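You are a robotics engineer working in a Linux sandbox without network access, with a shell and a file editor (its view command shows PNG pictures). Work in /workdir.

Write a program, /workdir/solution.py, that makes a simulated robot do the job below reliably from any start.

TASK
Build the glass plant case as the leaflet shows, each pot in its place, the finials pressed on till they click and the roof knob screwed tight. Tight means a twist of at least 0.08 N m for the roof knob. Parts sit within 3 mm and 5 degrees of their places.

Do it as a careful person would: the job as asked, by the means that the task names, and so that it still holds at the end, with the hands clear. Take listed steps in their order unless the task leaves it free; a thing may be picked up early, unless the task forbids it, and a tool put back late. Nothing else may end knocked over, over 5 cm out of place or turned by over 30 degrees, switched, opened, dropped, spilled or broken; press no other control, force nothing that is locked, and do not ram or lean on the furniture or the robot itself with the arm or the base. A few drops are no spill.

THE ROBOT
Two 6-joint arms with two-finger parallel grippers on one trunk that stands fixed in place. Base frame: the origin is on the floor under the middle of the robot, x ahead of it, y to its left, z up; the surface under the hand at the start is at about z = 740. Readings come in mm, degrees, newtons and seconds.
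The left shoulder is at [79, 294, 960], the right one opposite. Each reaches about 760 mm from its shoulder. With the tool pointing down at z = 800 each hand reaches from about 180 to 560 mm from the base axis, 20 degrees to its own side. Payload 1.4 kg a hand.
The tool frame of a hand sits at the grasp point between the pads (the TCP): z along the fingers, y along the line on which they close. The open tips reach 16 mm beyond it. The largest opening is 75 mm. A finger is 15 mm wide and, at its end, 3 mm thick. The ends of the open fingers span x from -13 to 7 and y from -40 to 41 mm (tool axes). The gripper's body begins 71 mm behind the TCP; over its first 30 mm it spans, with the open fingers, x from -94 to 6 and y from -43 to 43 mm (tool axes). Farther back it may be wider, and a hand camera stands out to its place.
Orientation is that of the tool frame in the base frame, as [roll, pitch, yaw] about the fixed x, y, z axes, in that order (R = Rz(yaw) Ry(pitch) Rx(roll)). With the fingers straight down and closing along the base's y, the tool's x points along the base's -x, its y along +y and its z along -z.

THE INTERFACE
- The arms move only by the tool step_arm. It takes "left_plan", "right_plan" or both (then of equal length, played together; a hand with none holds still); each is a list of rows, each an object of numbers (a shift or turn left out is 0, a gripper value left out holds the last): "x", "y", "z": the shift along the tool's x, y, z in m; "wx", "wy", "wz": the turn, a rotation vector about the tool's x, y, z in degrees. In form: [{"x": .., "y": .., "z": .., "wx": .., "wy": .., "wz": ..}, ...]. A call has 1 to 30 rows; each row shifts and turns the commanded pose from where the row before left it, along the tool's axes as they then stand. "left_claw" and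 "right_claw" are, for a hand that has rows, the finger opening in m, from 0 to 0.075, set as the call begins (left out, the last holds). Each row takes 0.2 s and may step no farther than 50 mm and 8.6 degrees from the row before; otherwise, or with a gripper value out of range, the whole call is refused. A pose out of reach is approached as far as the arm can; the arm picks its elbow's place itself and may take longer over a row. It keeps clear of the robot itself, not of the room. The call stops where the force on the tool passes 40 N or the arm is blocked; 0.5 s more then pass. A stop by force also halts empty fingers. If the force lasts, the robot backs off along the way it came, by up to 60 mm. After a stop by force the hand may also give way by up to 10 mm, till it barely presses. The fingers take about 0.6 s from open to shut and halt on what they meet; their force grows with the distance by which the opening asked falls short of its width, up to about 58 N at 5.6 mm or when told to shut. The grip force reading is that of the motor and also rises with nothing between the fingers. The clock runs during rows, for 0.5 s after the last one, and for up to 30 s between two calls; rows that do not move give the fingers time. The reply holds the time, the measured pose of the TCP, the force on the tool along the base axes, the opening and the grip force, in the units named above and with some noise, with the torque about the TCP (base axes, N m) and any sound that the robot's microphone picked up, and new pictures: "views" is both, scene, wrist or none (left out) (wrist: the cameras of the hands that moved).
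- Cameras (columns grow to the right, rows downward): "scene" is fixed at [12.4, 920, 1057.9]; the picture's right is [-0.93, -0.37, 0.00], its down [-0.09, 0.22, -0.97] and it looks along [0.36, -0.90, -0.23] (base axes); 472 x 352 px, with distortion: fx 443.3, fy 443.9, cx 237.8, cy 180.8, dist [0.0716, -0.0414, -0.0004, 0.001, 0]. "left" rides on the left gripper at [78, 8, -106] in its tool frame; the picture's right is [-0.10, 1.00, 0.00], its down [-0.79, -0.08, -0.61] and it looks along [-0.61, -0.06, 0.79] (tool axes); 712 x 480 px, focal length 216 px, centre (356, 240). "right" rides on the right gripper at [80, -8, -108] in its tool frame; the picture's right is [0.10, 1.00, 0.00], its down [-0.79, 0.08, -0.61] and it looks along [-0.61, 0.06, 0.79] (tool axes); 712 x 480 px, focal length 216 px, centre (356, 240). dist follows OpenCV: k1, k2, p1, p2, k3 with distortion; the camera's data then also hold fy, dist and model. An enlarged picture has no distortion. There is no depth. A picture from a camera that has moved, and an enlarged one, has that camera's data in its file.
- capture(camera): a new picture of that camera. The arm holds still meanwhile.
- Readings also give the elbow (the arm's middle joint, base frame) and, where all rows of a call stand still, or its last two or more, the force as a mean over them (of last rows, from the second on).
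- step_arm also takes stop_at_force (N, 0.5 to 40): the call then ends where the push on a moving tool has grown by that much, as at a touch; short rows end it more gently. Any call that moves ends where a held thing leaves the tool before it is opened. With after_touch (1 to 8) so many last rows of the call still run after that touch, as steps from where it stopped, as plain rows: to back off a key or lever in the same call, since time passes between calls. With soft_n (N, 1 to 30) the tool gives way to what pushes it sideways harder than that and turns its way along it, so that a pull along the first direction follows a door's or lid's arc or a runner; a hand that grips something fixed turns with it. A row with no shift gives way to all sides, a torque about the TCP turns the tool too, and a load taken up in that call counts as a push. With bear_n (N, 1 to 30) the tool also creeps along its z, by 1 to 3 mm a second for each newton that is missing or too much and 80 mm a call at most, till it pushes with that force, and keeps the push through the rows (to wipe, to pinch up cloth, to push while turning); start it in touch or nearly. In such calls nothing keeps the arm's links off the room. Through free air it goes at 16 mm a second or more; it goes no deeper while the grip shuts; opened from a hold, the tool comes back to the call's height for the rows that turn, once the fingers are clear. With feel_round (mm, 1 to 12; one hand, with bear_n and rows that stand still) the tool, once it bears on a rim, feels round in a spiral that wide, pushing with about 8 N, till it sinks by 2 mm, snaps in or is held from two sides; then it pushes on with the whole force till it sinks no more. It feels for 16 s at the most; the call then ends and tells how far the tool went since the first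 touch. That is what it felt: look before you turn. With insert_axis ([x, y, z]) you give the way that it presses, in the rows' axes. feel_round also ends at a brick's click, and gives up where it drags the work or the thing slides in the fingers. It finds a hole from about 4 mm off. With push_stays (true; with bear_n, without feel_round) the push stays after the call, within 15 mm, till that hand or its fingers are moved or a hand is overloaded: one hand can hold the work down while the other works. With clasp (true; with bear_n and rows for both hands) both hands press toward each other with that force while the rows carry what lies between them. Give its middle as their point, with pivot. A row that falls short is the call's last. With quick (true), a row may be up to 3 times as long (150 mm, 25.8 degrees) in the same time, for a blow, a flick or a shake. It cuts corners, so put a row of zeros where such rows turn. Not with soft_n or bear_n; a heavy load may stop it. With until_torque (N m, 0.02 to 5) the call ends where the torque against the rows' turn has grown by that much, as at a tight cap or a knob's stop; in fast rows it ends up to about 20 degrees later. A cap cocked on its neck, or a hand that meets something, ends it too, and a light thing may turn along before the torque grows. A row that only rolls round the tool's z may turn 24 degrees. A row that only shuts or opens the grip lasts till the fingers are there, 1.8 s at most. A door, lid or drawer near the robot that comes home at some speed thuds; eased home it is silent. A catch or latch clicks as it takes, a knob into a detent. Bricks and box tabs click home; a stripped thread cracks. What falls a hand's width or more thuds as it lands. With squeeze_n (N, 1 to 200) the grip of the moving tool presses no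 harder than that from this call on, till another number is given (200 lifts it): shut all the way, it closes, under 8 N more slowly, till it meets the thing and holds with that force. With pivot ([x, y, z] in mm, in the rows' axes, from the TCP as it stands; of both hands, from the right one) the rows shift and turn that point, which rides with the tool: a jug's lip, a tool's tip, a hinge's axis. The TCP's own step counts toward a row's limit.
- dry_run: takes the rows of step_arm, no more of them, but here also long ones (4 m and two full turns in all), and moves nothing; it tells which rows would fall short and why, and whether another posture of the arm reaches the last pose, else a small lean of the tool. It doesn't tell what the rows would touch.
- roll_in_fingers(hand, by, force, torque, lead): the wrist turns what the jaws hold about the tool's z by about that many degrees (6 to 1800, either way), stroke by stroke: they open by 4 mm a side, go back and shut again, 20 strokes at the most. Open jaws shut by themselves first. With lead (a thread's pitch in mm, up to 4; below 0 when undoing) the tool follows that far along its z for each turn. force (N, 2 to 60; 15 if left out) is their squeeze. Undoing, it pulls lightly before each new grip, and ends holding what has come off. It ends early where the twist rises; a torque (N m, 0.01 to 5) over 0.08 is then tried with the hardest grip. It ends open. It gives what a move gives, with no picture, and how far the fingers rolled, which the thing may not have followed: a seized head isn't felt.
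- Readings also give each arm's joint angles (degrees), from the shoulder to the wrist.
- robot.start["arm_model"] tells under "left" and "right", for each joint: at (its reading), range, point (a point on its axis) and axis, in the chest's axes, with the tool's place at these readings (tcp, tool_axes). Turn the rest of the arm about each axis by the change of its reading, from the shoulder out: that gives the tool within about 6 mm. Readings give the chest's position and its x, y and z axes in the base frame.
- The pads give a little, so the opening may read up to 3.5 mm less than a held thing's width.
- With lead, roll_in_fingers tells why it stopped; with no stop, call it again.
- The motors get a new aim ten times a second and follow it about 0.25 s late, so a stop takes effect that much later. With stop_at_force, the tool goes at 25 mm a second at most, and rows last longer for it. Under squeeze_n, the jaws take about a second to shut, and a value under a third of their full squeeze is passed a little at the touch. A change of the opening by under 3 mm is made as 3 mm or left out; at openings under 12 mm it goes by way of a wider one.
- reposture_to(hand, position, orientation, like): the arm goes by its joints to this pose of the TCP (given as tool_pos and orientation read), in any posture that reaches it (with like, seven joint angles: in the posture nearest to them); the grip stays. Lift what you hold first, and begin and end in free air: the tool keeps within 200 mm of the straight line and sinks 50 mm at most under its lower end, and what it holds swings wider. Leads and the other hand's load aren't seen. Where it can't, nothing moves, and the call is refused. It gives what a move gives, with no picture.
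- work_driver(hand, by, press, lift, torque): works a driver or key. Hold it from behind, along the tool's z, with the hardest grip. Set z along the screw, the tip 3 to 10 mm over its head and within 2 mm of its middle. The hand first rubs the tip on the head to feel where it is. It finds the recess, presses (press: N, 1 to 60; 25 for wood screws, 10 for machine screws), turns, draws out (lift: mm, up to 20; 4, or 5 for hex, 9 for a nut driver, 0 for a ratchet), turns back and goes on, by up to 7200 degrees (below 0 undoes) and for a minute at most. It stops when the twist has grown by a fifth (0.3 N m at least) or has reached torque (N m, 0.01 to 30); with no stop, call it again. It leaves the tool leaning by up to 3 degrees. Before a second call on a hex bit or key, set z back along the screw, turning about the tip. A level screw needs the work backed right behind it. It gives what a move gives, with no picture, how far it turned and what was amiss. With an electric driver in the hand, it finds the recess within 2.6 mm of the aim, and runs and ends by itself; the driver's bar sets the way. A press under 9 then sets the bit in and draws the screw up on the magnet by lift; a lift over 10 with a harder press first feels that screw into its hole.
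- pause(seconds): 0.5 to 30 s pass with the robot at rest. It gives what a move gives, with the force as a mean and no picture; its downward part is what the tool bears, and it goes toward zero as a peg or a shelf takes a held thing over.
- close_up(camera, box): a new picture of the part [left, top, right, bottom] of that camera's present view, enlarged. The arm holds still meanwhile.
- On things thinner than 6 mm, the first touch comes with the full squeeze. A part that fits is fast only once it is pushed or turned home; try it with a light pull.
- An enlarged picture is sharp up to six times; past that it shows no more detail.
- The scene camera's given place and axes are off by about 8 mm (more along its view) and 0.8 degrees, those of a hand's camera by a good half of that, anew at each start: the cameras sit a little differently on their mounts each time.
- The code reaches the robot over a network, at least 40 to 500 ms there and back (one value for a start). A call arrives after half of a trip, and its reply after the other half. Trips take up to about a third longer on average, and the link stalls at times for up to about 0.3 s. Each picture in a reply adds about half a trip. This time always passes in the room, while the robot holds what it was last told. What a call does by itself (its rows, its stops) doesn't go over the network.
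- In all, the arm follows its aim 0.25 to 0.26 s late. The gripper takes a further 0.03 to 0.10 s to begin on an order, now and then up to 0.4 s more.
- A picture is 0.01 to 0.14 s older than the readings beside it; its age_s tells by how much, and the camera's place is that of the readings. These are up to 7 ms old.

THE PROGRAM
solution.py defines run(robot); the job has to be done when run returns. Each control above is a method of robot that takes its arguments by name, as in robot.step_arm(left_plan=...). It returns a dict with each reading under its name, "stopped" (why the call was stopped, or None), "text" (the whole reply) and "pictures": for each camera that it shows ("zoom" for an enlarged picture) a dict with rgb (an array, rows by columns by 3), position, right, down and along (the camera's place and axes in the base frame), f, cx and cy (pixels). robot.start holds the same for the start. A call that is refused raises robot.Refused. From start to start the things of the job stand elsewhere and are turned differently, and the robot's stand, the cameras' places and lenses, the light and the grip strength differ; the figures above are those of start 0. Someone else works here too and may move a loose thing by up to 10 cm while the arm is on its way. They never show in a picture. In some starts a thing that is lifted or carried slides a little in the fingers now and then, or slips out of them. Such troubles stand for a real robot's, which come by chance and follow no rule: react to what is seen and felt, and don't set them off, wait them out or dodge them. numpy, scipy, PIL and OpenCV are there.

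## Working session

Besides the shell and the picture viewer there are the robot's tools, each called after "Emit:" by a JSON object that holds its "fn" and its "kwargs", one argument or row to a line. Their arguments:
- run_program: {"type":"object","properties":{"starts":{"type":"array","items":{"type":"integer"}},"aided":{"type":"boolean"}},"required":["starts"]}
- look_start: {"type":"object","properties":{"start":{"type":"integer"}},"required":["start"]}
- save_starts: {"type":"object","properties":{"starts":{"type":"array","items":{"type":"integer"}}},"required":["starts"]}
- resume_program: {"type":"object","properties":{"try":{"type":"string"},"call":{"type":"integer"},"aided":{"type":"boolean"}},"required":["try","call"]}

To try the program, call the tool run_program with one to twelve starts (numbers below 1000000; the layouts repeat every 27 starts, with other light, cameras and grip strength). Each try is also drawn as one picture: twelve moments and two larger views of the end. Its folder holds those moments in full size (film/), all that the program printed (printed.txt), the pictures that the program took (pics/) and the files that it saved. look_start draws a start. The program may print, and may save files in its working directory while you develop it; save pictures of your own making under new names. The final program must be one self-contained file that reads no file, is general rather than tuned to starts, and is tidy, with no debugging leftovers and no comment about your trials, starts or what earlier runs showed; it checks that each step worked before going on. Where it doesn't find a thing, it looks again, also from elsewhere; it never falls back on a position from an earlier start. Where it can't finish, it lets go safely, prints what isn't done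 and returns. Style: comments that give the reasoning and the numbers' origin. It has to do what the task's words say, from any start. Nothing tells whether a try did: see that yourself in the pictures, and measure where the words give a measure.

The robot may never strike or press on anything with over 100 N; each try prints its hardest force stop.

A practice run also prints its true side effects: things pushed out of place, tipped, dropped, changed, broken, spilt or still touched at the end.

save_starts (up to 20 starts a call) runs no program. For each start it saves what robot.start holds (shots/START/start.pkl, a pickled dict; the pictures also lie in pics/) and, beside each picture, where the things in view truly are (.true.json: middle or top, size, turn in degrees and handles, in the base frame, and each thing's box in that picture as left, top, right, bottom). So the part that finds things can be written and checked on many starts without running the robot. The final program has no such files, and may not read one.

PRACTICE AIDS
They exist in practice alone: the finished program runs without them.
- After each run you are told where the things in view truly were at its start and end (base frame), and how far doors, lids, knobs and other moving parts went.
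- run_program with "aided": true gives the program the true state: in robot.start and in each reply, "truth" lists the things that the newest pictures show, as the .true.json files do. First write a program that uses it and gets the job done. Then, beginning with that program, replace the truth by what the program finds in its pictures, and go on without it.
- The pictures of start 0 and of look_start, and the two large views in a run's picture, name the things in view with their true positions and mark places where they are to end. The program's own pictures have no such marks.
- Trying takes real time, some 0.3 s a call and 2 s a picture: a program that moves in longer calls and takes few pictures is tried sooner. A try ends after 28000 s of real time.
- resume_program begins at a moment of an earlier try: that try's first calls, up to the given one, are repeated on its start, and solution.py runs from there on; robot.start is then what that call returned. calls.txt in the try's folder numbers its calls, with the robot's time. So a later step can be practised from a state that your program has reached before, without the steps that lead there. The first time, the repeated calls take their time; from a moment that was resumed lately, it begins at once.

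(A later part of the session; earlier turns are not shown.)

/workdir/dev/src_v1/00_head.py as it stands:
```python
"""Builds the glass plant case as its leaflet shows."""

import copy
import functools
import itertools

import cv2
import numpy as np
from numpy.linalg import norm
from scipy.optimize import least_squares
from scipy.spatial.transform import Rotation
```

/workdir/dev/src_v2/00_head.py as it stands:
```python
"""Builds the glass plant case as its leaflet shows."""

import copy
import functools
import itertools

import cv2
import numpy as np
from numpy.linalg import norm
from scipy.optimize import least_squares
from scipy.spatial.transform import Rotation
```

View /tmp/z.png

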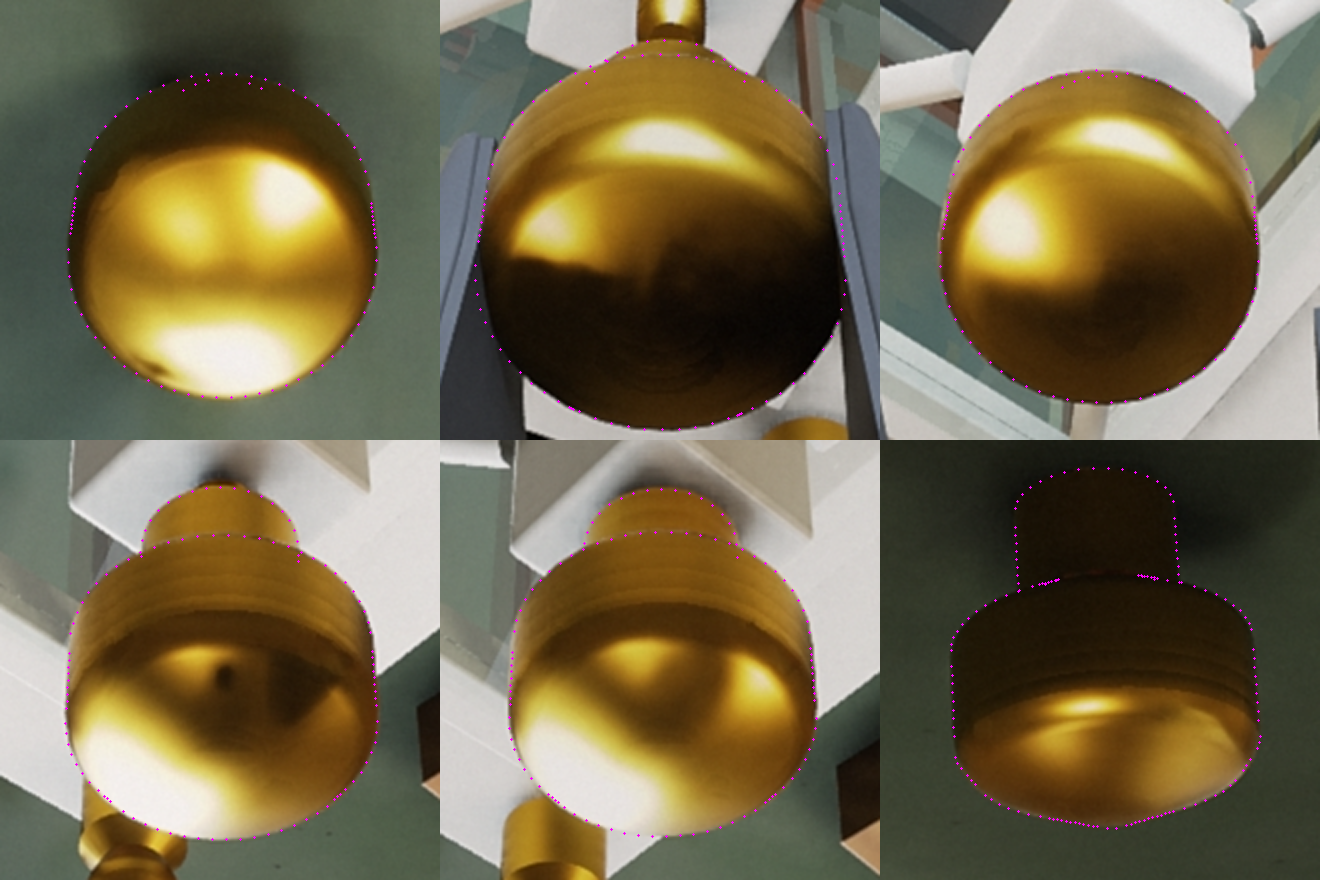

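```bash
cd /workdir; wc -l dev/src/*; cat dev/src/00_head.py dev/src/10_geom.py dev/src/20_kin.py
```

```text
    13 dev/src/00_head.py
   239 dev/src/10_geom.py
   128 dev/src/20_kin.py
   182 dev/src/30_parts.py
    82 dev/src/35_kinds.py
   211 dev/src/40_vision.py
   111 dev/src/42_search.py
    49 dev/src/45_calib.py
   139 dev/src/50_arm.py
   193 dev/src/60_bench.py
   233 dev/src/65_survey.py
   252 dev/src/70_plan.py
   238 dev/src/75_hands.py
   222 dev/src/80_job.py
  2292 total
"""Builds the glass plant case as its leaflet shows."""

import contextlib
import copy
import functools
import itertools

import cv2
import numpy as np
from numpy.linalg import norm
from scipy.optimize import least_squares
from scipy.sparse.csgraph import dijkstra
from scipy.spatial.transform import Rotation


# ---------------------------------------------------------------------------------------------
# Geometry. Lengths are in mm and angles in degrees. A pose is a 4 x 4 matrix, or a stack of them.
# ---------------------------------------------------------------------------------------------

X_AXIS, Y_AXIS, Z_AXIS = np.eye(3)


def shift(x=0.0, y=0.0, z=0.0):
    x, y, z = np.broadcast_arrays(x, y, z)
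    T = np.tile(np.eye(4), x.shape + (1, 1))
    T[..., :3, 3] = np.stack([x, y, z], -1)
    return T


def turn(axis, degrees):
    """Rotation about a unit axis through the origin."""
    a = np.radians(np.asarray(degrees, float))[..., None, None]
    K = np.zeros((4, 4))
    K[:3, :3] = np.cross(np.eye(3), axis)
    return np.eye(4) + np.sin(a) * K + (1 - np.cos(a)) * (K @ K)


def flat_pose(x, y, z, yaw):
    return shift(x, y, z) @ turn(Z_AXIS, yaw)


def inverse(T):
    out = np.zeros_like(T)
    out[..., :3, :3] = np.swapaxes(T[..., :3, :3], -1, -2)
    out[..., :3, 3] = -(out[..., :3, :3] @ T[..., :3, 3:])[..., 0]
    out[..., 3, 3] = 1
    return out


def apply(T, points):
    return np.asarray(points, float) @ np.swapaxes(T[..., :3, :3], -1, -2) + T[..., None, :3, 3]


def place_of(T, point):
    return T[..., :3, :3] @ np.asarray(point, float) + T[..., :3, 3]


def from_vector(v):
    """The pose for a shift v[:3] and a rotation vector v[3:]."""
    v = np.asarray(v, float)
    T = shift(v[..., 0], v[..., 1], v[..., 2])
    T[..., :3, :3] = Rotation.from_rotvec(np.radians(v[..., 3:])).as_matrix()
    return T


def to_vector(T):
    turned = np.degrees(Rotation.from_matrix(T[..., :3, :3]).as_rotvec())
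    return np.concatenate([T[..., :3, 3], turned], -1)


def between(A, B, part):
    """The poses that lie the given parts of the straight way from A to B."""
    return A @ from_vector(np.multiply.outer(part, to_vector(inverse(A) @ B)))


def gap(A, B):
    """Distance and angle between two poses."""
    v = to_vector(inverse(A) @ B)
    return norm(v[..., :3], axis=-1), norm(v[..., 3:], axis=-1)


def raised(T, height):
    return shift(z=height) @ T


def yaw_of(T):
    return bearing(T[..., 0])


def lean_of(T):
    return np.degrees(np.arccos(np.clip(T[..., 2, 2], -1, 1)))


def unit(v):
    v = np.asarray(v, float)
    return v / (norm(v, axis=-1, keepdims=True) + 1e-12)


def wrapped(degrees):
    return (degrees + 180) % 360 - 180


def bearing(way):
    return np.degrees(np.arctan2(way[..., 1], way[..., 0]))


def combinations(*choices):
    return np.array(list(itertools.product(*choices)), float).T


def pointing(point, heading=0.0, tilt=0.0, side=0.0, back=0.0):
    """The tool, `back` mm short of a point: upright with its camera behind it as seen along the
    heading, then with its tips swung ahead by `tilt` and to the left by `side`."""
    return (shift(*point) @ turn(Z_AXIS, heading) @ turn(Y_AXIS, np.negative(tilt)) @ turn(X_AXIS, side)
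            @ turn(Y_AXIS, 180) @ shift(z=np.negative(back)))


# A convex solid is a list of planes (nx, ny, nz, d) with n . p + d < 0 inside. All solids have
# the same number of planes, padded by repeats, so that many can be tested at once.
PLANES = 10


def solid(planes):
    return np.resize(np.asarray(planes, float), (PLANES, 4))


def box(x0, x1, y0, y1, z0, z1):
    (x0, x1), (y0, y1), (z0, z1) = sorted((x0, x1)), sorted((y0, y1)), sorted((z0, z1))
    return solid([[-1, 0, 0, x0], [1, 0, 0, -x1], [0, -1, 0, y0], [0, 1, 0, -y1],
                  [0, 0, -1, z0], [0, 0, 1, -z1]])


def block(half_x, half_y, z0, z1, x=0.0, y=0.0):
    return box(x - half_x, x + half_x, y - half_y, y + half_y, z0, z1)


def walls(outer_x, outer_y, inner_x, inner_y, z0, z1):
    """The four sides of a rectangular ring."""
    return ([box(-outer_x, outer_x, s * inner_y, s * outer_y, z0, z1) for s in (1, -1)]
            + [box(s * inner_x, s * outer_x, -outer_y, outer_y, z0, z1) for s in (1, -1)])


def cone(r0, z0, r1, z1):
    """An eight-sided stand-in for a truncated cone about z, with its corners on the circles."""
    a = np.radians(np.arange(8) * 45.0)
    r0, r1 = r0 * np.cos(np.pi / 8), r1 * np.cos(np.pi / 8)
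    slope = (r1 - r0) / (z1 - z0)
    sides = np.c_[np.cos(a), np.sin(a), np.full(8, -slope), np.full(8, slope * z0 - r0)]
    return solid(np.vstack([sides / np.hypot(1, slope), [0, 0, -1, z0], [0, 0, 1, -z1]]))


def bar(a, b, half):
    """A square bar from point a to point b."""
    along = unit(np.subtract(b, a))
    side = unit(np.cross(along, Z_AXIS if abs(along[2]) < 0.9 else X_AXIS))
    T = shift(*a)
    T[:3, :3] = np.c_[side, np.cross(along, side), along]
    return block(half, half, 0, norm(np.subtract(b, a))) @ inverse(T)


def depth_outside(solids, points):
    """How far each point lies outside the nearest solid (a little less near corners)."""
    if len(solids) == 0:
        return np.full(points.shape[:-1], 1e3)
    flat = np.c_[points.reshape(-1, 3), np.ones(points.size // 3)].astype(np.float32)
    planes = np.swapaxes(solids, 0, 1).astype(np.float32)
    worst = planes[0] @ flat.T
    for plane in planes[1:]:
        np.maximum(worst, plane @ flat.T, out=worst)
    return worst.min(0).reshape(points.shape[:-1])


def hidden(solids, eye, points, grow):
    """Which points the solids, each grown by `grow`, hide from the eye."""
    out = np.zeros(len(points), bool)
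    rays = (points - eye).T.astype(np.float32)
    batch = max(1, 20000 // max(len(points), 1))
    for first in range(0, len(solids), batch):
        planes = solids[first:first + batch].astype(np.float32)
        at_eye = (planes[..., :3] @ eye.astype(np.float32) + planes[..., 3] - grow)[..., None]
        rate = planes[..., :3] @ rays
        crossing = -at_eye / np.where(np.abs(rate) < 1e-6, 1e-6, rate)
        enters = np.where(rate <= -1e-6, crossing, 0).max(1)
        leaves = np.where(rate > -1e-6, crossing, 1).min(1)
        out |= (enters < np.minimum(leaves, 1)).any(0)
    return out


# An edge is kept as sample points, each a row (x, y, z, and the edge's direction there).

def line(a, b, step=4.0):
    a, b = np.asarray(a, float), np.asarray(b, float)
    length = norm(b - a)
    count = max(2, int(round(length / step)))
    margin = min(0.15, 1.0 / length)  # corners are left out: their gradient has no one direction
    part = margin + (1 - 2 * margin) * (np.arange(count) + 0.5) / count
    return np.c_[a + part[:, None] * (b - a), np.tile(unit(b - a), (count, 1))]


def outline(corners, step=4.0):
    return np.vstack([line(a, b, step) for a, b in zip(corners, np.roll(corners, -1, 0))])


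CORNERS = ((1, 1), (-1, 1), (-1, -1), (1, -1))


def rectangle(half_x, half_y, z, step=4.0, x=0.0, y=0.0):
    return outline([(x + a * half_x, y + b * half_y, z) for a, b in CORNERS], step)


def uprights(half_x, half_y, z0, z1, step=4.0):
    return np.vstack([line((a * half_x, b * half_y, z0), (a * half_x, b * half_y, z1), step)
                      for a, b in CORNERS])


def circle(radius, z, count=24, x=0.0, y=0.0):
    a = np.arange(count) * 2 * np.pi / count
    c, s = np.cos(a), np.sin(a)
    return np.c_[x + radius * c, y + radius * s, np.full(count, z), -s, c, 0 * c]


class Turned:
    """A surface turned about z from the profile [(r, z), ...], whose outline depends on the eye."""

    def __init__(self, profile, step=1.5):
        points = np.array(profile, float)
        ways = unit(np.diff(points, axis=0))
        flanks = [line((*a, 0), (*b, 0), step) for a, b in zip(points, points[1:]) if a[1] != b[1]]
        self.flanks = np.vstack(flanks)[:, [0, 1, 3, 4]]
        rims = [(circle(r, z, max(8, round(5 * r / step))), [*before, *after])
                for (r, z), before, after in zip(points[1:], ways, ways[1:])]
        self.rims = np.vstack([np.zeros((0, 10))]
                              + [np.c_[rim, np.tile(sides, (len(rim), 1))] for rim, sides in rims])

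    def outline(self, eye):
        """Edge samples where the line of sight grazes a flank, or a rim between a flank that
        faces the eye and one that faces away."""
        x, y, z = self.rims[:, :3].T
        outwards = (x * (eye[0] - x) + y * (eye[1] - y)) / np.hypot(x, y)
        faces = self.rims[:, [7, 9]] * outwards[:, None] > self.rims[:, [6, 8]] * (eye[2] - z)[:, None]
        rows = [self.rims[faces[:, 0] != faces[:, 1], :6]]
        r, z, dr, dz = self.flanks.T
        cosine = (r + dr / dz * (eye[2] - z)) / max(np.hypot(eye[0], eye[1]), 1e-6)
        for side in (1, -1):
            a = np.arctan2(eye[1], eye[0]) + side * np.arccos(np.clip(cosine, -1, 1))
            c, s = np.cos(a), np.sin(a)
            rows.append(np.c_[r * c, r * s, z, dr * c, dr * s, dz][np.abs(cosine) < 0.97])
        return np.vstack(rows)


def moved_edges(T, edges):
    return np.c_[apply(T, edges[:, :3]), edges[:, 3:] @ T[:3, :3].T]


# ---------------------------------------------------------------------------------------------
# The arm's kinematics, and the difference between where it is read and where it is
# ---------------------------------------------------------------------------------------------

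class Kinematics:
    """Joints 2 to 4 are parallel and the axes of 5 and 6 meet, so the inverse has a closed form."""

    HOME = np.array([0.0, 0.0, 0.0, 0.0, 90.0, 0.0])  # stretched straight up, facing ahead

    def __init__(self, model, chest):
        real = [i for i, axis in enumerate(model["axis"]) if norm(axis) > 0.5]
        self.limits = np.array(model["range"])[real]
        self.zero = np.array(model["at"])[real]
        self.axes = unit(np.array(model["axis"])[real])
        self.points = np.array(model["point"])[real] + chest
        self.tool = shift(*np.add(model["tcp"], chest))
        self.tool[:3, :3] = Rotation.from_matrix(np.array(model["tool_axes"]).T).as_matrix()
        # Restate the model at HOME, where every axis lies along an axis of the base.
        links = self.links(self.HOME)
        self.axes = np.round([link[:3, :3] @ axis for link, axis in zip(links, self.axes)])
        self.points = np.array([place_of(link, p) for link, p in zip(links, self.points)])
        self.tool = links[-1] @ self.tool
        self.tool[:3, :3] = np.round(self.tool[:3, :3])
        self.zero = self.HOME
        self.base = self.points[0, :2]
        self.points[:, 1] = self.base[1]
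        self.points[4:] = (self.points[5, 0], self.base[1], self.points[4, 2])

    def links(self, q):
        """How each link has moved from the model's posture."""
        q = np.asarray(q, float)
        out, T = [], np.eye(4)
        for i, (axis, point) in enumerate(zip(self.axes, self.points)):
            step = turn(axis, q[..., i] - self.zero[i])
            step[..., :3, 3] = point - step[..., :3, :3] @ point
            T = T @ step
            out.append(T)
        return out

    def forward(self, q):
        return self.links(q)[-1] @ self.tool

    def joints_for(self, T):
        """Joint angles for tool poses, elbow up. Out of reach, the elbow's angle falls below
        its straight value, which `slack` then reports."""
        shoulder, elbow, fourth, wrist = self.points[1:5]
        moved = T @ inverse(self.tool)
        centre = place_of(moved, wrist)
        out_x, out_y = centre[..., 0] - self.base[0], centre[..., 1] - self.base[1]
        heading = np.degrees(np.arctan2(out_y, out_x))
        R = turn(Z_AXIS, -heading) @ moved  # = Ry(pitch) Rx(side) Rz(roll)
        pitch = np.arctan2(R[..., 0, 2], R[..., 2, 2]) % (2 * np.pi)
        side = -np.degrees(np.arcsin(np.clip(R[..., 1, 2], -1, 1)))
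        roll = np.degrees(np.arctan2(R[..., 1, 0], R[..., 1, 1]))
        hand_x, _, hand_z = wrist - fourth
        far = (np.hypot(out_x, out_y) + self.base[0] - shoulder[0]
               - hand_x * np.cos(pitch) - hand_z * np.sin(pitch))
        high = centre[..., 2] - shoulder[2] + hand_x * np.sin(pitch) - hand_z * np.cos(pitch)
        upper, lower = elbow - shoulder, fourth - elbow
        a, b = norm(upper), norm(lower)
        cosine = (far ** 2 + high ** 2 - a * a - b * b) / (2 * a * b)
        bend = np.arccos(np.clip(cosine, -1, 1))
        q2 = np.arctan2(far, high) - np.arctan2(b * np.sin(bend), a + b * np.cos(bend))
        q3 = bend - np.arctan2(lower[0], lower[2]) - np.maximum(cosine - 1, 0)
        return np.stack([heading * self.axes[0, 2], np.degrees(q2), np.degrees(q3),
                         np.degrees(pitch - q2 - q3), self.HOME[4] + side * self.axes[4, 0],
                         roll * self.axes[5, 2]], -1)

    def slack(self, q):
        """Degrees left to the nearest limit. The elbow is straight at 14, where the arm can no
        longer move outwards, so its limit is taken at 24."""
        low = np.maximum(self.limits[:, 0], [-180, -180, 24, -180, -180, -180])
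        return np.minimum(q - low, self.limits[:, 1] - q).min(-1)

    def gravity(self, q):
        """Rough torques (N m) on the joints from the arm's weight, with guessed masses (kg).
        Only their pattern matters: the give per N m is fitted."""
        links = self.links(q)
        p, tool = self.points, self.tool
        masses = [(1, 1.4, (p[1] + p[2]) / 2), (2, 1.0, (p[2] + p[3]) / 2), (3, 0.45, p[3]),
                  (4, 0.4, p[4]), (5, 0.7, place_of(tool, (-40, 0, -90)))]
        torques = np.zeros(np.shape(q))
        for j in range(1, 6):
            axis, pivot = links[j][..., :3, :3] @ self.axes[j], place_of(links[j], p[j])
            for link, mass, centre in masses:
                if link >= j:
                    lever = place_of(links[link], centre) - pivot
                    turning = lever[..., 0] * axis[..., 1] - lever[..., 1] * axis[..., 0]
                    torques[..., j] += mass * 9.81e-3 * turning
        return torques


class ArmModel:
    """True joint angle = reading + offset + give x gravity torque + play on gravity's side.
    The arm's foot and the hand camera's mount are each a little off as well."""

    OFFSET, GIVE, PLAY, FOOT, MOUNT = (slice(i, i + 6) for i in range(0, 30, 6))
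    # What is expected before anything is seen: the brief's "2 to 6 degrees" shared among the
    # joints, and its 5 mm and half a degree for the camera.
    SPREAD = np.array([3, 3, 3, 3, 3, 3] + [0.01, 0.06, 0.1, 0.5, 0.6, 0.6]
                      + [0.01, 0.01, 0.01, 0.15, 0.15, 0.01] + [5, 5, 5, 0.8, 0.8, 0.5]
                      + [4, 4, 7, 0.4, 0.4, 0.4])

    def __init__(self, kinematics, mount):
        self.kin = kinematics
        self.given_mount = mount
        self.errors = np.zeros(len(self.SPREAD))

    def mount(self):
        return self.given_mount @ from_vector(self.errors[self.MOUNT])

    def foot(self):
        centre = shift(*self.kin.points[1])
        return centre @ from_vector(self.errors[self.FOOT]) @ inverse(centre)

    def joint_errors(self, q):
        torque, e = self.kin.gravity(q), self.errors
        return e[self.OFFSET] + e[self.GIVE] * torque + e[self.PLAY] * np.tanh(torque / 0.1)

    def true_pose(self, q):
        return self.foot() @ self.kin.forward(q + self.joint_errors(q))

    def joints_for(self, T):
        """The joint readings at which the tool truly has the pose T."""
        true = self.kin.joints_for(inverse(self.foot()) @ T)
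        return true - self.joint_errors(true - self.errors[self.OFFSET])
```

```bash
cd /workdir; cat dev/src/30_parts.py dev/src/35_kinds.py
```

```text
# ---------------------------------------------------------------------------------------------
# The parts and the hand. Sizes were measured in close-up pictures. A part's origin is the middle
# of its foot, with z up and x along its long side.
# ---------------------------------------------------------------------------------------------

TABLE = 740.0


class Shape:
    """Edges to see a thing by, and solids to keep clear of; `opaque` are those that hide edges."""

    def __init__(self, edges, solids, turned=None, opaque=None):
        self.edges = np.vstack([np.zeros((0, 6)), *edges])
        self.solids = np.array(solids)
        self.opaque = self.solids if opaque is None else np.reshape(opaque, (-1, PLANES, 4))
        self.turned = turned
        points = np.vstack([self.edges[:, :3], turned.rims[:, :3]]) if turned else self.edges[:, :3]
        low, high = points.min(0), points.max(0)
        self.middle = (low + high) / 2
        self.bounds = box(*np.transpose([low - 1, high + 1]).ravel())
        self.filling = combinations(*(np.linspace(a, b, 2 + int((b - a) / 20)) for a, b in zip(low, high))).T
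        self.radius = norm(points - self.middle, axis=1).max()
        self.hull = points[np.unique((points / 8).round(), axis=0, return_index=True)[1]]

    def edges_from(self, eye):
        """The edges that face the eye. The solids are shrunk, since the edges lie on them."""
        edges = np.vstack([self.edges, self.turned.outline(eye)]) if self.turned else self.edges
        return edges[~hidden(self.opaque, eye, edges[:, :3], -0.12)]


class Group:
    """Several shapes, each at its pose, that are looked for as one."""

    def __init__(self, members):
        self.members = members
        self.opaque = np.concatenate([shape.opaque @ inverse(T) for shape, T in members])

    def edges_from(self, eye):
        edges = np.vstack([moved_edges(T, shape.edges_from(place_of(inverse(T), eye)))
                           for shape, T in self.members])
        return edges[~hidden(self.opaque, eye, edges[:, :3], -0.12)] if self.members[1:] else edges


def slab_edges(half_x, half_y, z0, z1):
    return [rectangle(half_x, half_y, z1), rectangle(half_x, half_y, z0, 8),
            uprights(half_x, half_y, z0, z1)]


SOCKETS = [(80 * a, 55 * b) for a, b in CORNERS]
GRID_HOLES = [(36 * a, 22 * b) for a, b in CORNERS]


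def plinth_shape():
    edges = slab_edges(98, 73, 0, 24) + [rectangle(71.2, 46.1, 24), rectangle(71.2, 46.1, 6, 7)]
    edges += [rectangle(6.26, 6.26, 24, 2.5, x, y) for x, y in SOCKETS]
    return Shape(edges, walls(98, 73, 71.2, 46.1, 0, 24) + [block(98, 73, 0, 6)])


def grid_shape():
    edges = [rectangle(69.5, 44.5, 14), rectangle(69.5, 44.5, 11, 10), rectangle(2.8, 16, 36, 3),
             uprights(2.8, 16, 14, 36)] + [circle(17, 14, 24, x, y) for x, y in GRID_HOLES]
    return Shape(edges, [block(69.5, 44.5, 11, 14), block(2.8, 16, 14, 36)])


def pot_shape():
    """The plant's leaves spread as wide as the rim and hide the inside."""
    body = [cone(12.5, 0, 17, 29), cone(19, 29, 19, 38)]
    return Shape([circle(19, 38, 40)], body + [cone(15, 38, 15, 66)],
                 Turned([(0, 0), (12.5, 0), (17, 29), (19, 29), (19, 38)], 2),
                 opaque=body + [cone(17, 44, 14, 56)])


def post_shape():
    edges = [uprights(8, 8, 17, 127), uprights(6, 6, 2, 17, 3), rectangle(6, 6, 0, 3)]
    opaque = [block(4, 4, 17, 127), block(6, 6, 0, 17), cone(2.95, 127, 2.95, 145)]
    for a, b in CORNERS:
        edges += [line((8 * a, 1.95 * b, 17), (8 * a, 1.95 * b, 120), 8),
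                  line((1.95 * a, 8 * b, 17), (1.95 * a, 8 * b, 120), 8),
                  rectangle(2.3, 2.3, 127, 1.5, 5.7 * a, 5.7 * b),
                  line((8 * a, 1.95 * b, 17), (8 * a, 8 * b, 17), 1.5),
                  line((1.95 * a, 8 * b, 17), (8 * a, 8 * b, 17), 1.5)]
        opaque += [box(1.95 * a, 8 * a, 1.95 * b, 8 * b, 17, 120),
                   box(3.4 * a, 8 * a, 3.4 * b, 8 * b, 120, 127)]
    return Shape(edges, [block(8, 8, 0, 127), block(3, 3, 127, 148)],
                 Turned([(2.95, 127), (2.95, 145), (1.2, 148), (0, 148)]), opaque)


def pane_shape(half):
    inner = half - 4.5  # the glass has a red-brown border
    edges = [rectangle(half, 1.5, 108, 3), rectangle(half, 1.5, 0, 6), uprights(half, 1.5, 0, 108),
             uprights(inner, 1.5, 4.5, 103.5, 6)]
    edges += [line((-inner, y, z), (inner, y, z), 6) for y in (1.5, -1.5) for z in (4.5, 103.5)]
    # In the hand a pane is seen edge on, and only its corners tell where it is in its own plane.
    edges += [line((x, -1.4, z), (x, 1.4, z), 0.35) for x in (half, -half) for z in (0, 108)]
    border = [block(half, 1.5, 103.5, 108), block(half, 1.5, 0, 4.5)]
    border += [box(s * half, s * inner, -1.5, 1.5, 0, 108) for s in (1, -1)]
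    return Shape(edges, [block(half, 1.5, 0, 108)], opaque=border)


def frame_shape():
    edges = slab_edges(92, 67, 0, 10) + [rectangle(67.9, 42.9, 10), rectangle(67.9, 42.9, 0, 8)]
    return Shape(edges + [circle(3.5, 10, 12, x, y) for x, y in SOCKETS],
                 walls(92, 67, 67.9, 42.9, 0, 10))


def roof_shape():
    edges = [rectangle(72, 47, 9), rectangle(72, 47, 6, 8), rectangle(63, 38, 9),
             rectangle(10, 10, 61, 2), uprights(10, 10, 47, 61, 2)]
    rim, hub = walls(72, 47, 63, 38, 6, 9), block(10, 10, 45, 61)
    ribs = [bar((64 * a, 39 * b, 9), (8 * a, 8 * b, 47), 1.5) for a, b in CORNERS]
    slopes = np.array([[38, 0, 56, -3090], [-38, 0, 56, -3090], [0, 38, 31, -1870], [0, -38, 31, -1870],
                       [0, 0, -1, 0], [0, 0, 1, -47], [1, 0, 0, -72], [-1, 0, 0, -72],
                       [0, 1, 0, -47], [0, -1, 0, -47]], float)
    glass = solid(slopes / norm(slopes[:, :3], axis=1, keepdims=True))
    return Shape(edges, [block(72, 47, 6, 9), glass, hub, block(3, 3, 61, 71)],
                 Turned([(2.9, 61), (2.9, 70), (1.9, 71), (0, 71)]), rim + ribs + [hub])


def turned_shape(profile):
    solids = [cone(*a, *b) for a, b in zip(profile, profile[1:]) if a[1] < b[1]]
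    return Shape([], solids, Turned([(0, 0), *profile, (0, profile[-1][1])], 1.0))


def holder_shape(half_x, half_y, height):
    return Shape(slab_edges(half_x, half_y, 0, height), [block(half_x, half_y, 0, height)])


def easel_shape():
    """The leaflet's board, which leans back by 30 degrees."""
    edges = [line((0, -210, 3), (0, 210, 3), 14)] + [line((0, y, 3), (75, y, 133)) for y in (210, -210)]
    body = solid([[-0.866, 0, 0.5, -1.5], [0, 1, 0, -210], [0, -1, 0, -210], [0, 0, 1, -265],
                  [1, 0, 0, -190], [0, 0, -1, 0]])
    return Shape(edges, [body])


# Cross-sections of a finger from its tip back: z, x of its back, thickness. Its front is at x = 6.3.
FINGER = np.array([(15.5, -6, 2.8), (-12, -28, 7.6), (-42, -58, 20), (-62, -90, 30), (-73, -90, 30)])


def finger_shape(width):
    """The fingers' edges that the hand's own camera sees, in the tool frame."""
    edges = np.vstack([line((6.2, 2.66, 14.7), (6.2, 7.52, -12.2), 1.7),
                       line((6.2, 7.52, -12.2), (6.2, 20.06, -42), 2.5),
                       line((6.2, 0.05, 14.7), (-5.8, 0.05, 15), 1.3),
                       line((-5.8, 0.05, 15), (-28, 0.38, -12), 2.5),
                       line((6.2, 0.3, 14.7), (6.2, 2.6, 14.7), 0.7)])
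    edges[:, 1] += width / 2
    return Shape([edges, edges * [1, -1, 1, 1, -1, 1]], [], opaque=[])


def hand_solids(width):
    """What the hand hides from its own camera."""
    solids = [box(-94, 8, -50, 50, -101, -71), block(30, 30, -200, -100, x=-44)]
    for (z0, x0, u0), (z1, x1, u1) in zip(FINGER, FINGER[1:]):
        back, thick = (x1 - x0) / (z1 - z0), (u1 - u0) / (z1 - z0)
        for s in (1, -1):
            planes = np.array([[1, 0, 0, -6.3], [-1, 0, back, x0 - back * z0], [0, -s, 0, width / 2],
                               [0, s, -thick, thick * z0 - u0 - width / 2], [0, 0, 1, -z0], [0, 0, -1, z1]])
            solids.append(solid(planes / norm(planes[:, :3], axis=1, keepdims=True)))
    return np.array(solids)


@functools.cache
def hand_spheres(width, camera):
    """Rows (x, y, z, radius) that fill the fingers, the gripper's body, the wrist and the camera.
    They grow away from the fingertips, by what a turn of 3 degrees would move them."""
    rows, z = [], 14.0
    while z > -70:
        back, thick = (np.interp(-z, -FINGER[:, 0], FINGER[:, k]) for k in (1, 2))
        r = thick / 2
        for x in np.linspace(6.3 - r, back + r, int((6.3 - back) / max(1.5 * r, 3)) + 1):
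            rows += [(x, s * (width / 2 + r), z, r) for s in (1, -1)]
        z -= max(1.4 * r, 3)
    rows += [(x, y, -86, 16) for x in np.linspace(-80, -8, 5) for y in np.linspace(-40, 40, 5)]
    rows += [(-88, y, -60, 12) for y in (-30, -10, 10, 30)]  # the fingers' heels
    rows += [(-44, 0, z, 36) for z in (-120, -150, -180)] + [(-85, 0, -135, 25)]
    rows += [(camera[0] + 10, camera[1], camera[2] - 12, 24)]
    rows = np.array(rows + [(x, camera[1], -125, 10) for x in (0, 18, 36, 54)])
    rows[:, 3] += 0.05 * np.hypot(rows[:, 0], rows[:, 2] - 10)
    return rows


def pinches(point, below, tilts, headings=(0,)):
    """Tool poses that pinch a point, with the lowest corner of the fingertips `below` mm under it."""
    heading, tilt = combinations(headings, tilts)
    t = np.radians(tilt)
    return pointing(point, heading, tilt, back=15.5 - (below - 6.2 * np.abs(np.sin(t))) / np.cos(t))


class Kind:
    """How things of one shape are found and held.

    fold:    how many times the shape repeats round its z
    width:   what is between the fingers
    back:    from how far off the fingers come, to start clear of it
    grips:   tool poses in its frame with which it can be set in its place
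    rough:   further grips, only good for bringing it to a better spot or, if askew, for turning it
    stances: how it may lie on the table, the usual way first
    """

    def __init__(self, shape, fold, width=0, back=0, grips=(), rough=(), stances=(np.eye(4),), brass=False):
        self.shape, self.fold, self.width, self.back = shape, fold, width, back
        self.spins = turn(Z_AXIS, np.arange(fold) * 360 / fold)
        self.exact = sum(map(len, grips))
        self.grips = np.concatenate([np.zeros((0, 4, 4)), *grips, *rough])
        self.openings = width + np.where(np.arange(len(self.grips)) < self.exact, 14, 24)
        self.askew = np.abs(self.grips[:, 2, 1]) > 0.2
        self.stances, self.brass = stances, brass

    @property
    def sparse(self):
        """The same with fewer ways to hold it, for quick estimates."""
        other = copy.copy(self)
        other.spins, other.grips = thinned(self.spins, 12), self.grips[:self.exact]
        other.askew = self.askew[:self.exact]
        return other


def lying(shape, radius):
    """The stance of a thing on its side, with its top towards +x."""
    return shift(-shape.middle[2], 0, radius) @ turn(Y_AXIS, 90)


def finial_kind():
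    """A finial lies on its side and ends upright, so the hand's two tilts add up to a right angle.
    It is held at the top of its collar, which keeps the fingertips off the frame."""
    shape = turned_shape([(7.3, 0), (7.3, 12.9), (4.5, 16), (6.4, 20.1), (6.2, 21.7), (1, 29)])
    stance = lying(shape, 7.3)
    collar, middle = apply(stance, [(0, 0, 11.5), (0, 0, 7)])
    grips = [pinches(collar, 5.3, (0, -15, -31)), pinches(collar, 5.3, (45, 50), (180,))]
    rough = [pinches(middle, 5, (0, 20, 35, 46), np.add.outer((0, 180), (0, 25, -25, 50, -50)).ravel())]
    grips, rough = ([inverse(stance) @ grip for grip in some] for some in (grips, rough))
    grips.append(pinches((0, 0, 10), 6.5, (-15, 0, 15, 30)))
    return Kind(shape, 24, 14.6, 30, grips, rough, (stance, np.eye(4)), brass=True)


TILTS = (-30, -15, 0, 15, 30, 44)  # beyond these, the camera or the wrist would touch the table
PLINTH = Kind(plinth_shape(), 2, 26.9, 24,
              [pinches((x, 59.5, 17), 7, TILTS[1:5], (0, 180)) for x in range(-56, 57, 14)]
              + [pinches((84.5, y, 17), 7, TILTS[1:5], (90, 270)) for y in range(-32, 33, 16)])
GRID = Kind(grid_shape(), 2, 5.6, 30, [pinches((0, 0, 27), 10, TILTS, (90,))])
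POT = Kind(pot_shape(), 24, 38, 52, [pinches((0, 0, 33.5), 7, (-15, 0, 15, 30))],
           [pinches((0, 0, 33.5), 8, (40, 48))])
# With its camera over a post the hand could not see the post's foot, so it leans little that way.
POST = Kind(post_shape(), 4, 16, 62, [pointing((0, 0, 112), 0, (-12, 0, 12, 24, 36, 46, 56))])
# A pane is held deep, since the arm can't point down far out when it is high up.
LONG_PANE, SHORT_PANE = (Kind(pane_shape(half), 2, 3, 62, [pointing((0, 0, 74), 0, np.arange(-12, 49, 12))])
                         for half in (75.5, 50.5))
FRAME = Kind(frame_shape(), 2, 24.1, 22,
             [pinches((0, 55, 5), 3.5, TILTS, (0, 180)), pinches((80, 0, 5), 3.5, TILTS, (90, 270))])
ROOF = Kind(roof_shape(), 2, 20, 34, [pinches((0, 0, 55), 6, TILTS, (0, 90))],
            [pinches((0, 0, 55), 6, (52,), (0, 90))])
FINIAL = finial_kind()
KNOB = Kind(turned_shape([(7, 0), (7, 9.7), (13, 13.2), (13, 22.5), (11.5, 24.6), (1, 29.4)]), 24, 26, 32,
            [pinches((0, 0, 18), 8, (0, 15, 30, 40))], [pinches((0, 0, 18), 8, (47,))], brass=True)
STAND, RACK = Kind(holder_shape(90, 30, 22), 2), Kind(holder_shape(87, 71, 22), 1)
EASEL = Kind(easel_shape(), 1)

# Shares of red, green and blue in the pictures.
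BRASS = (0.51, 0.37, 0.12)
POT_COLOURS = {"orange": (0.58, 0.28, 0.14), "blue": (0.19, 0.32, 0.49),
               "yellow": (0.50, 0.39, 0.11), "white": (0.35, 0.34, 0.31)}
```

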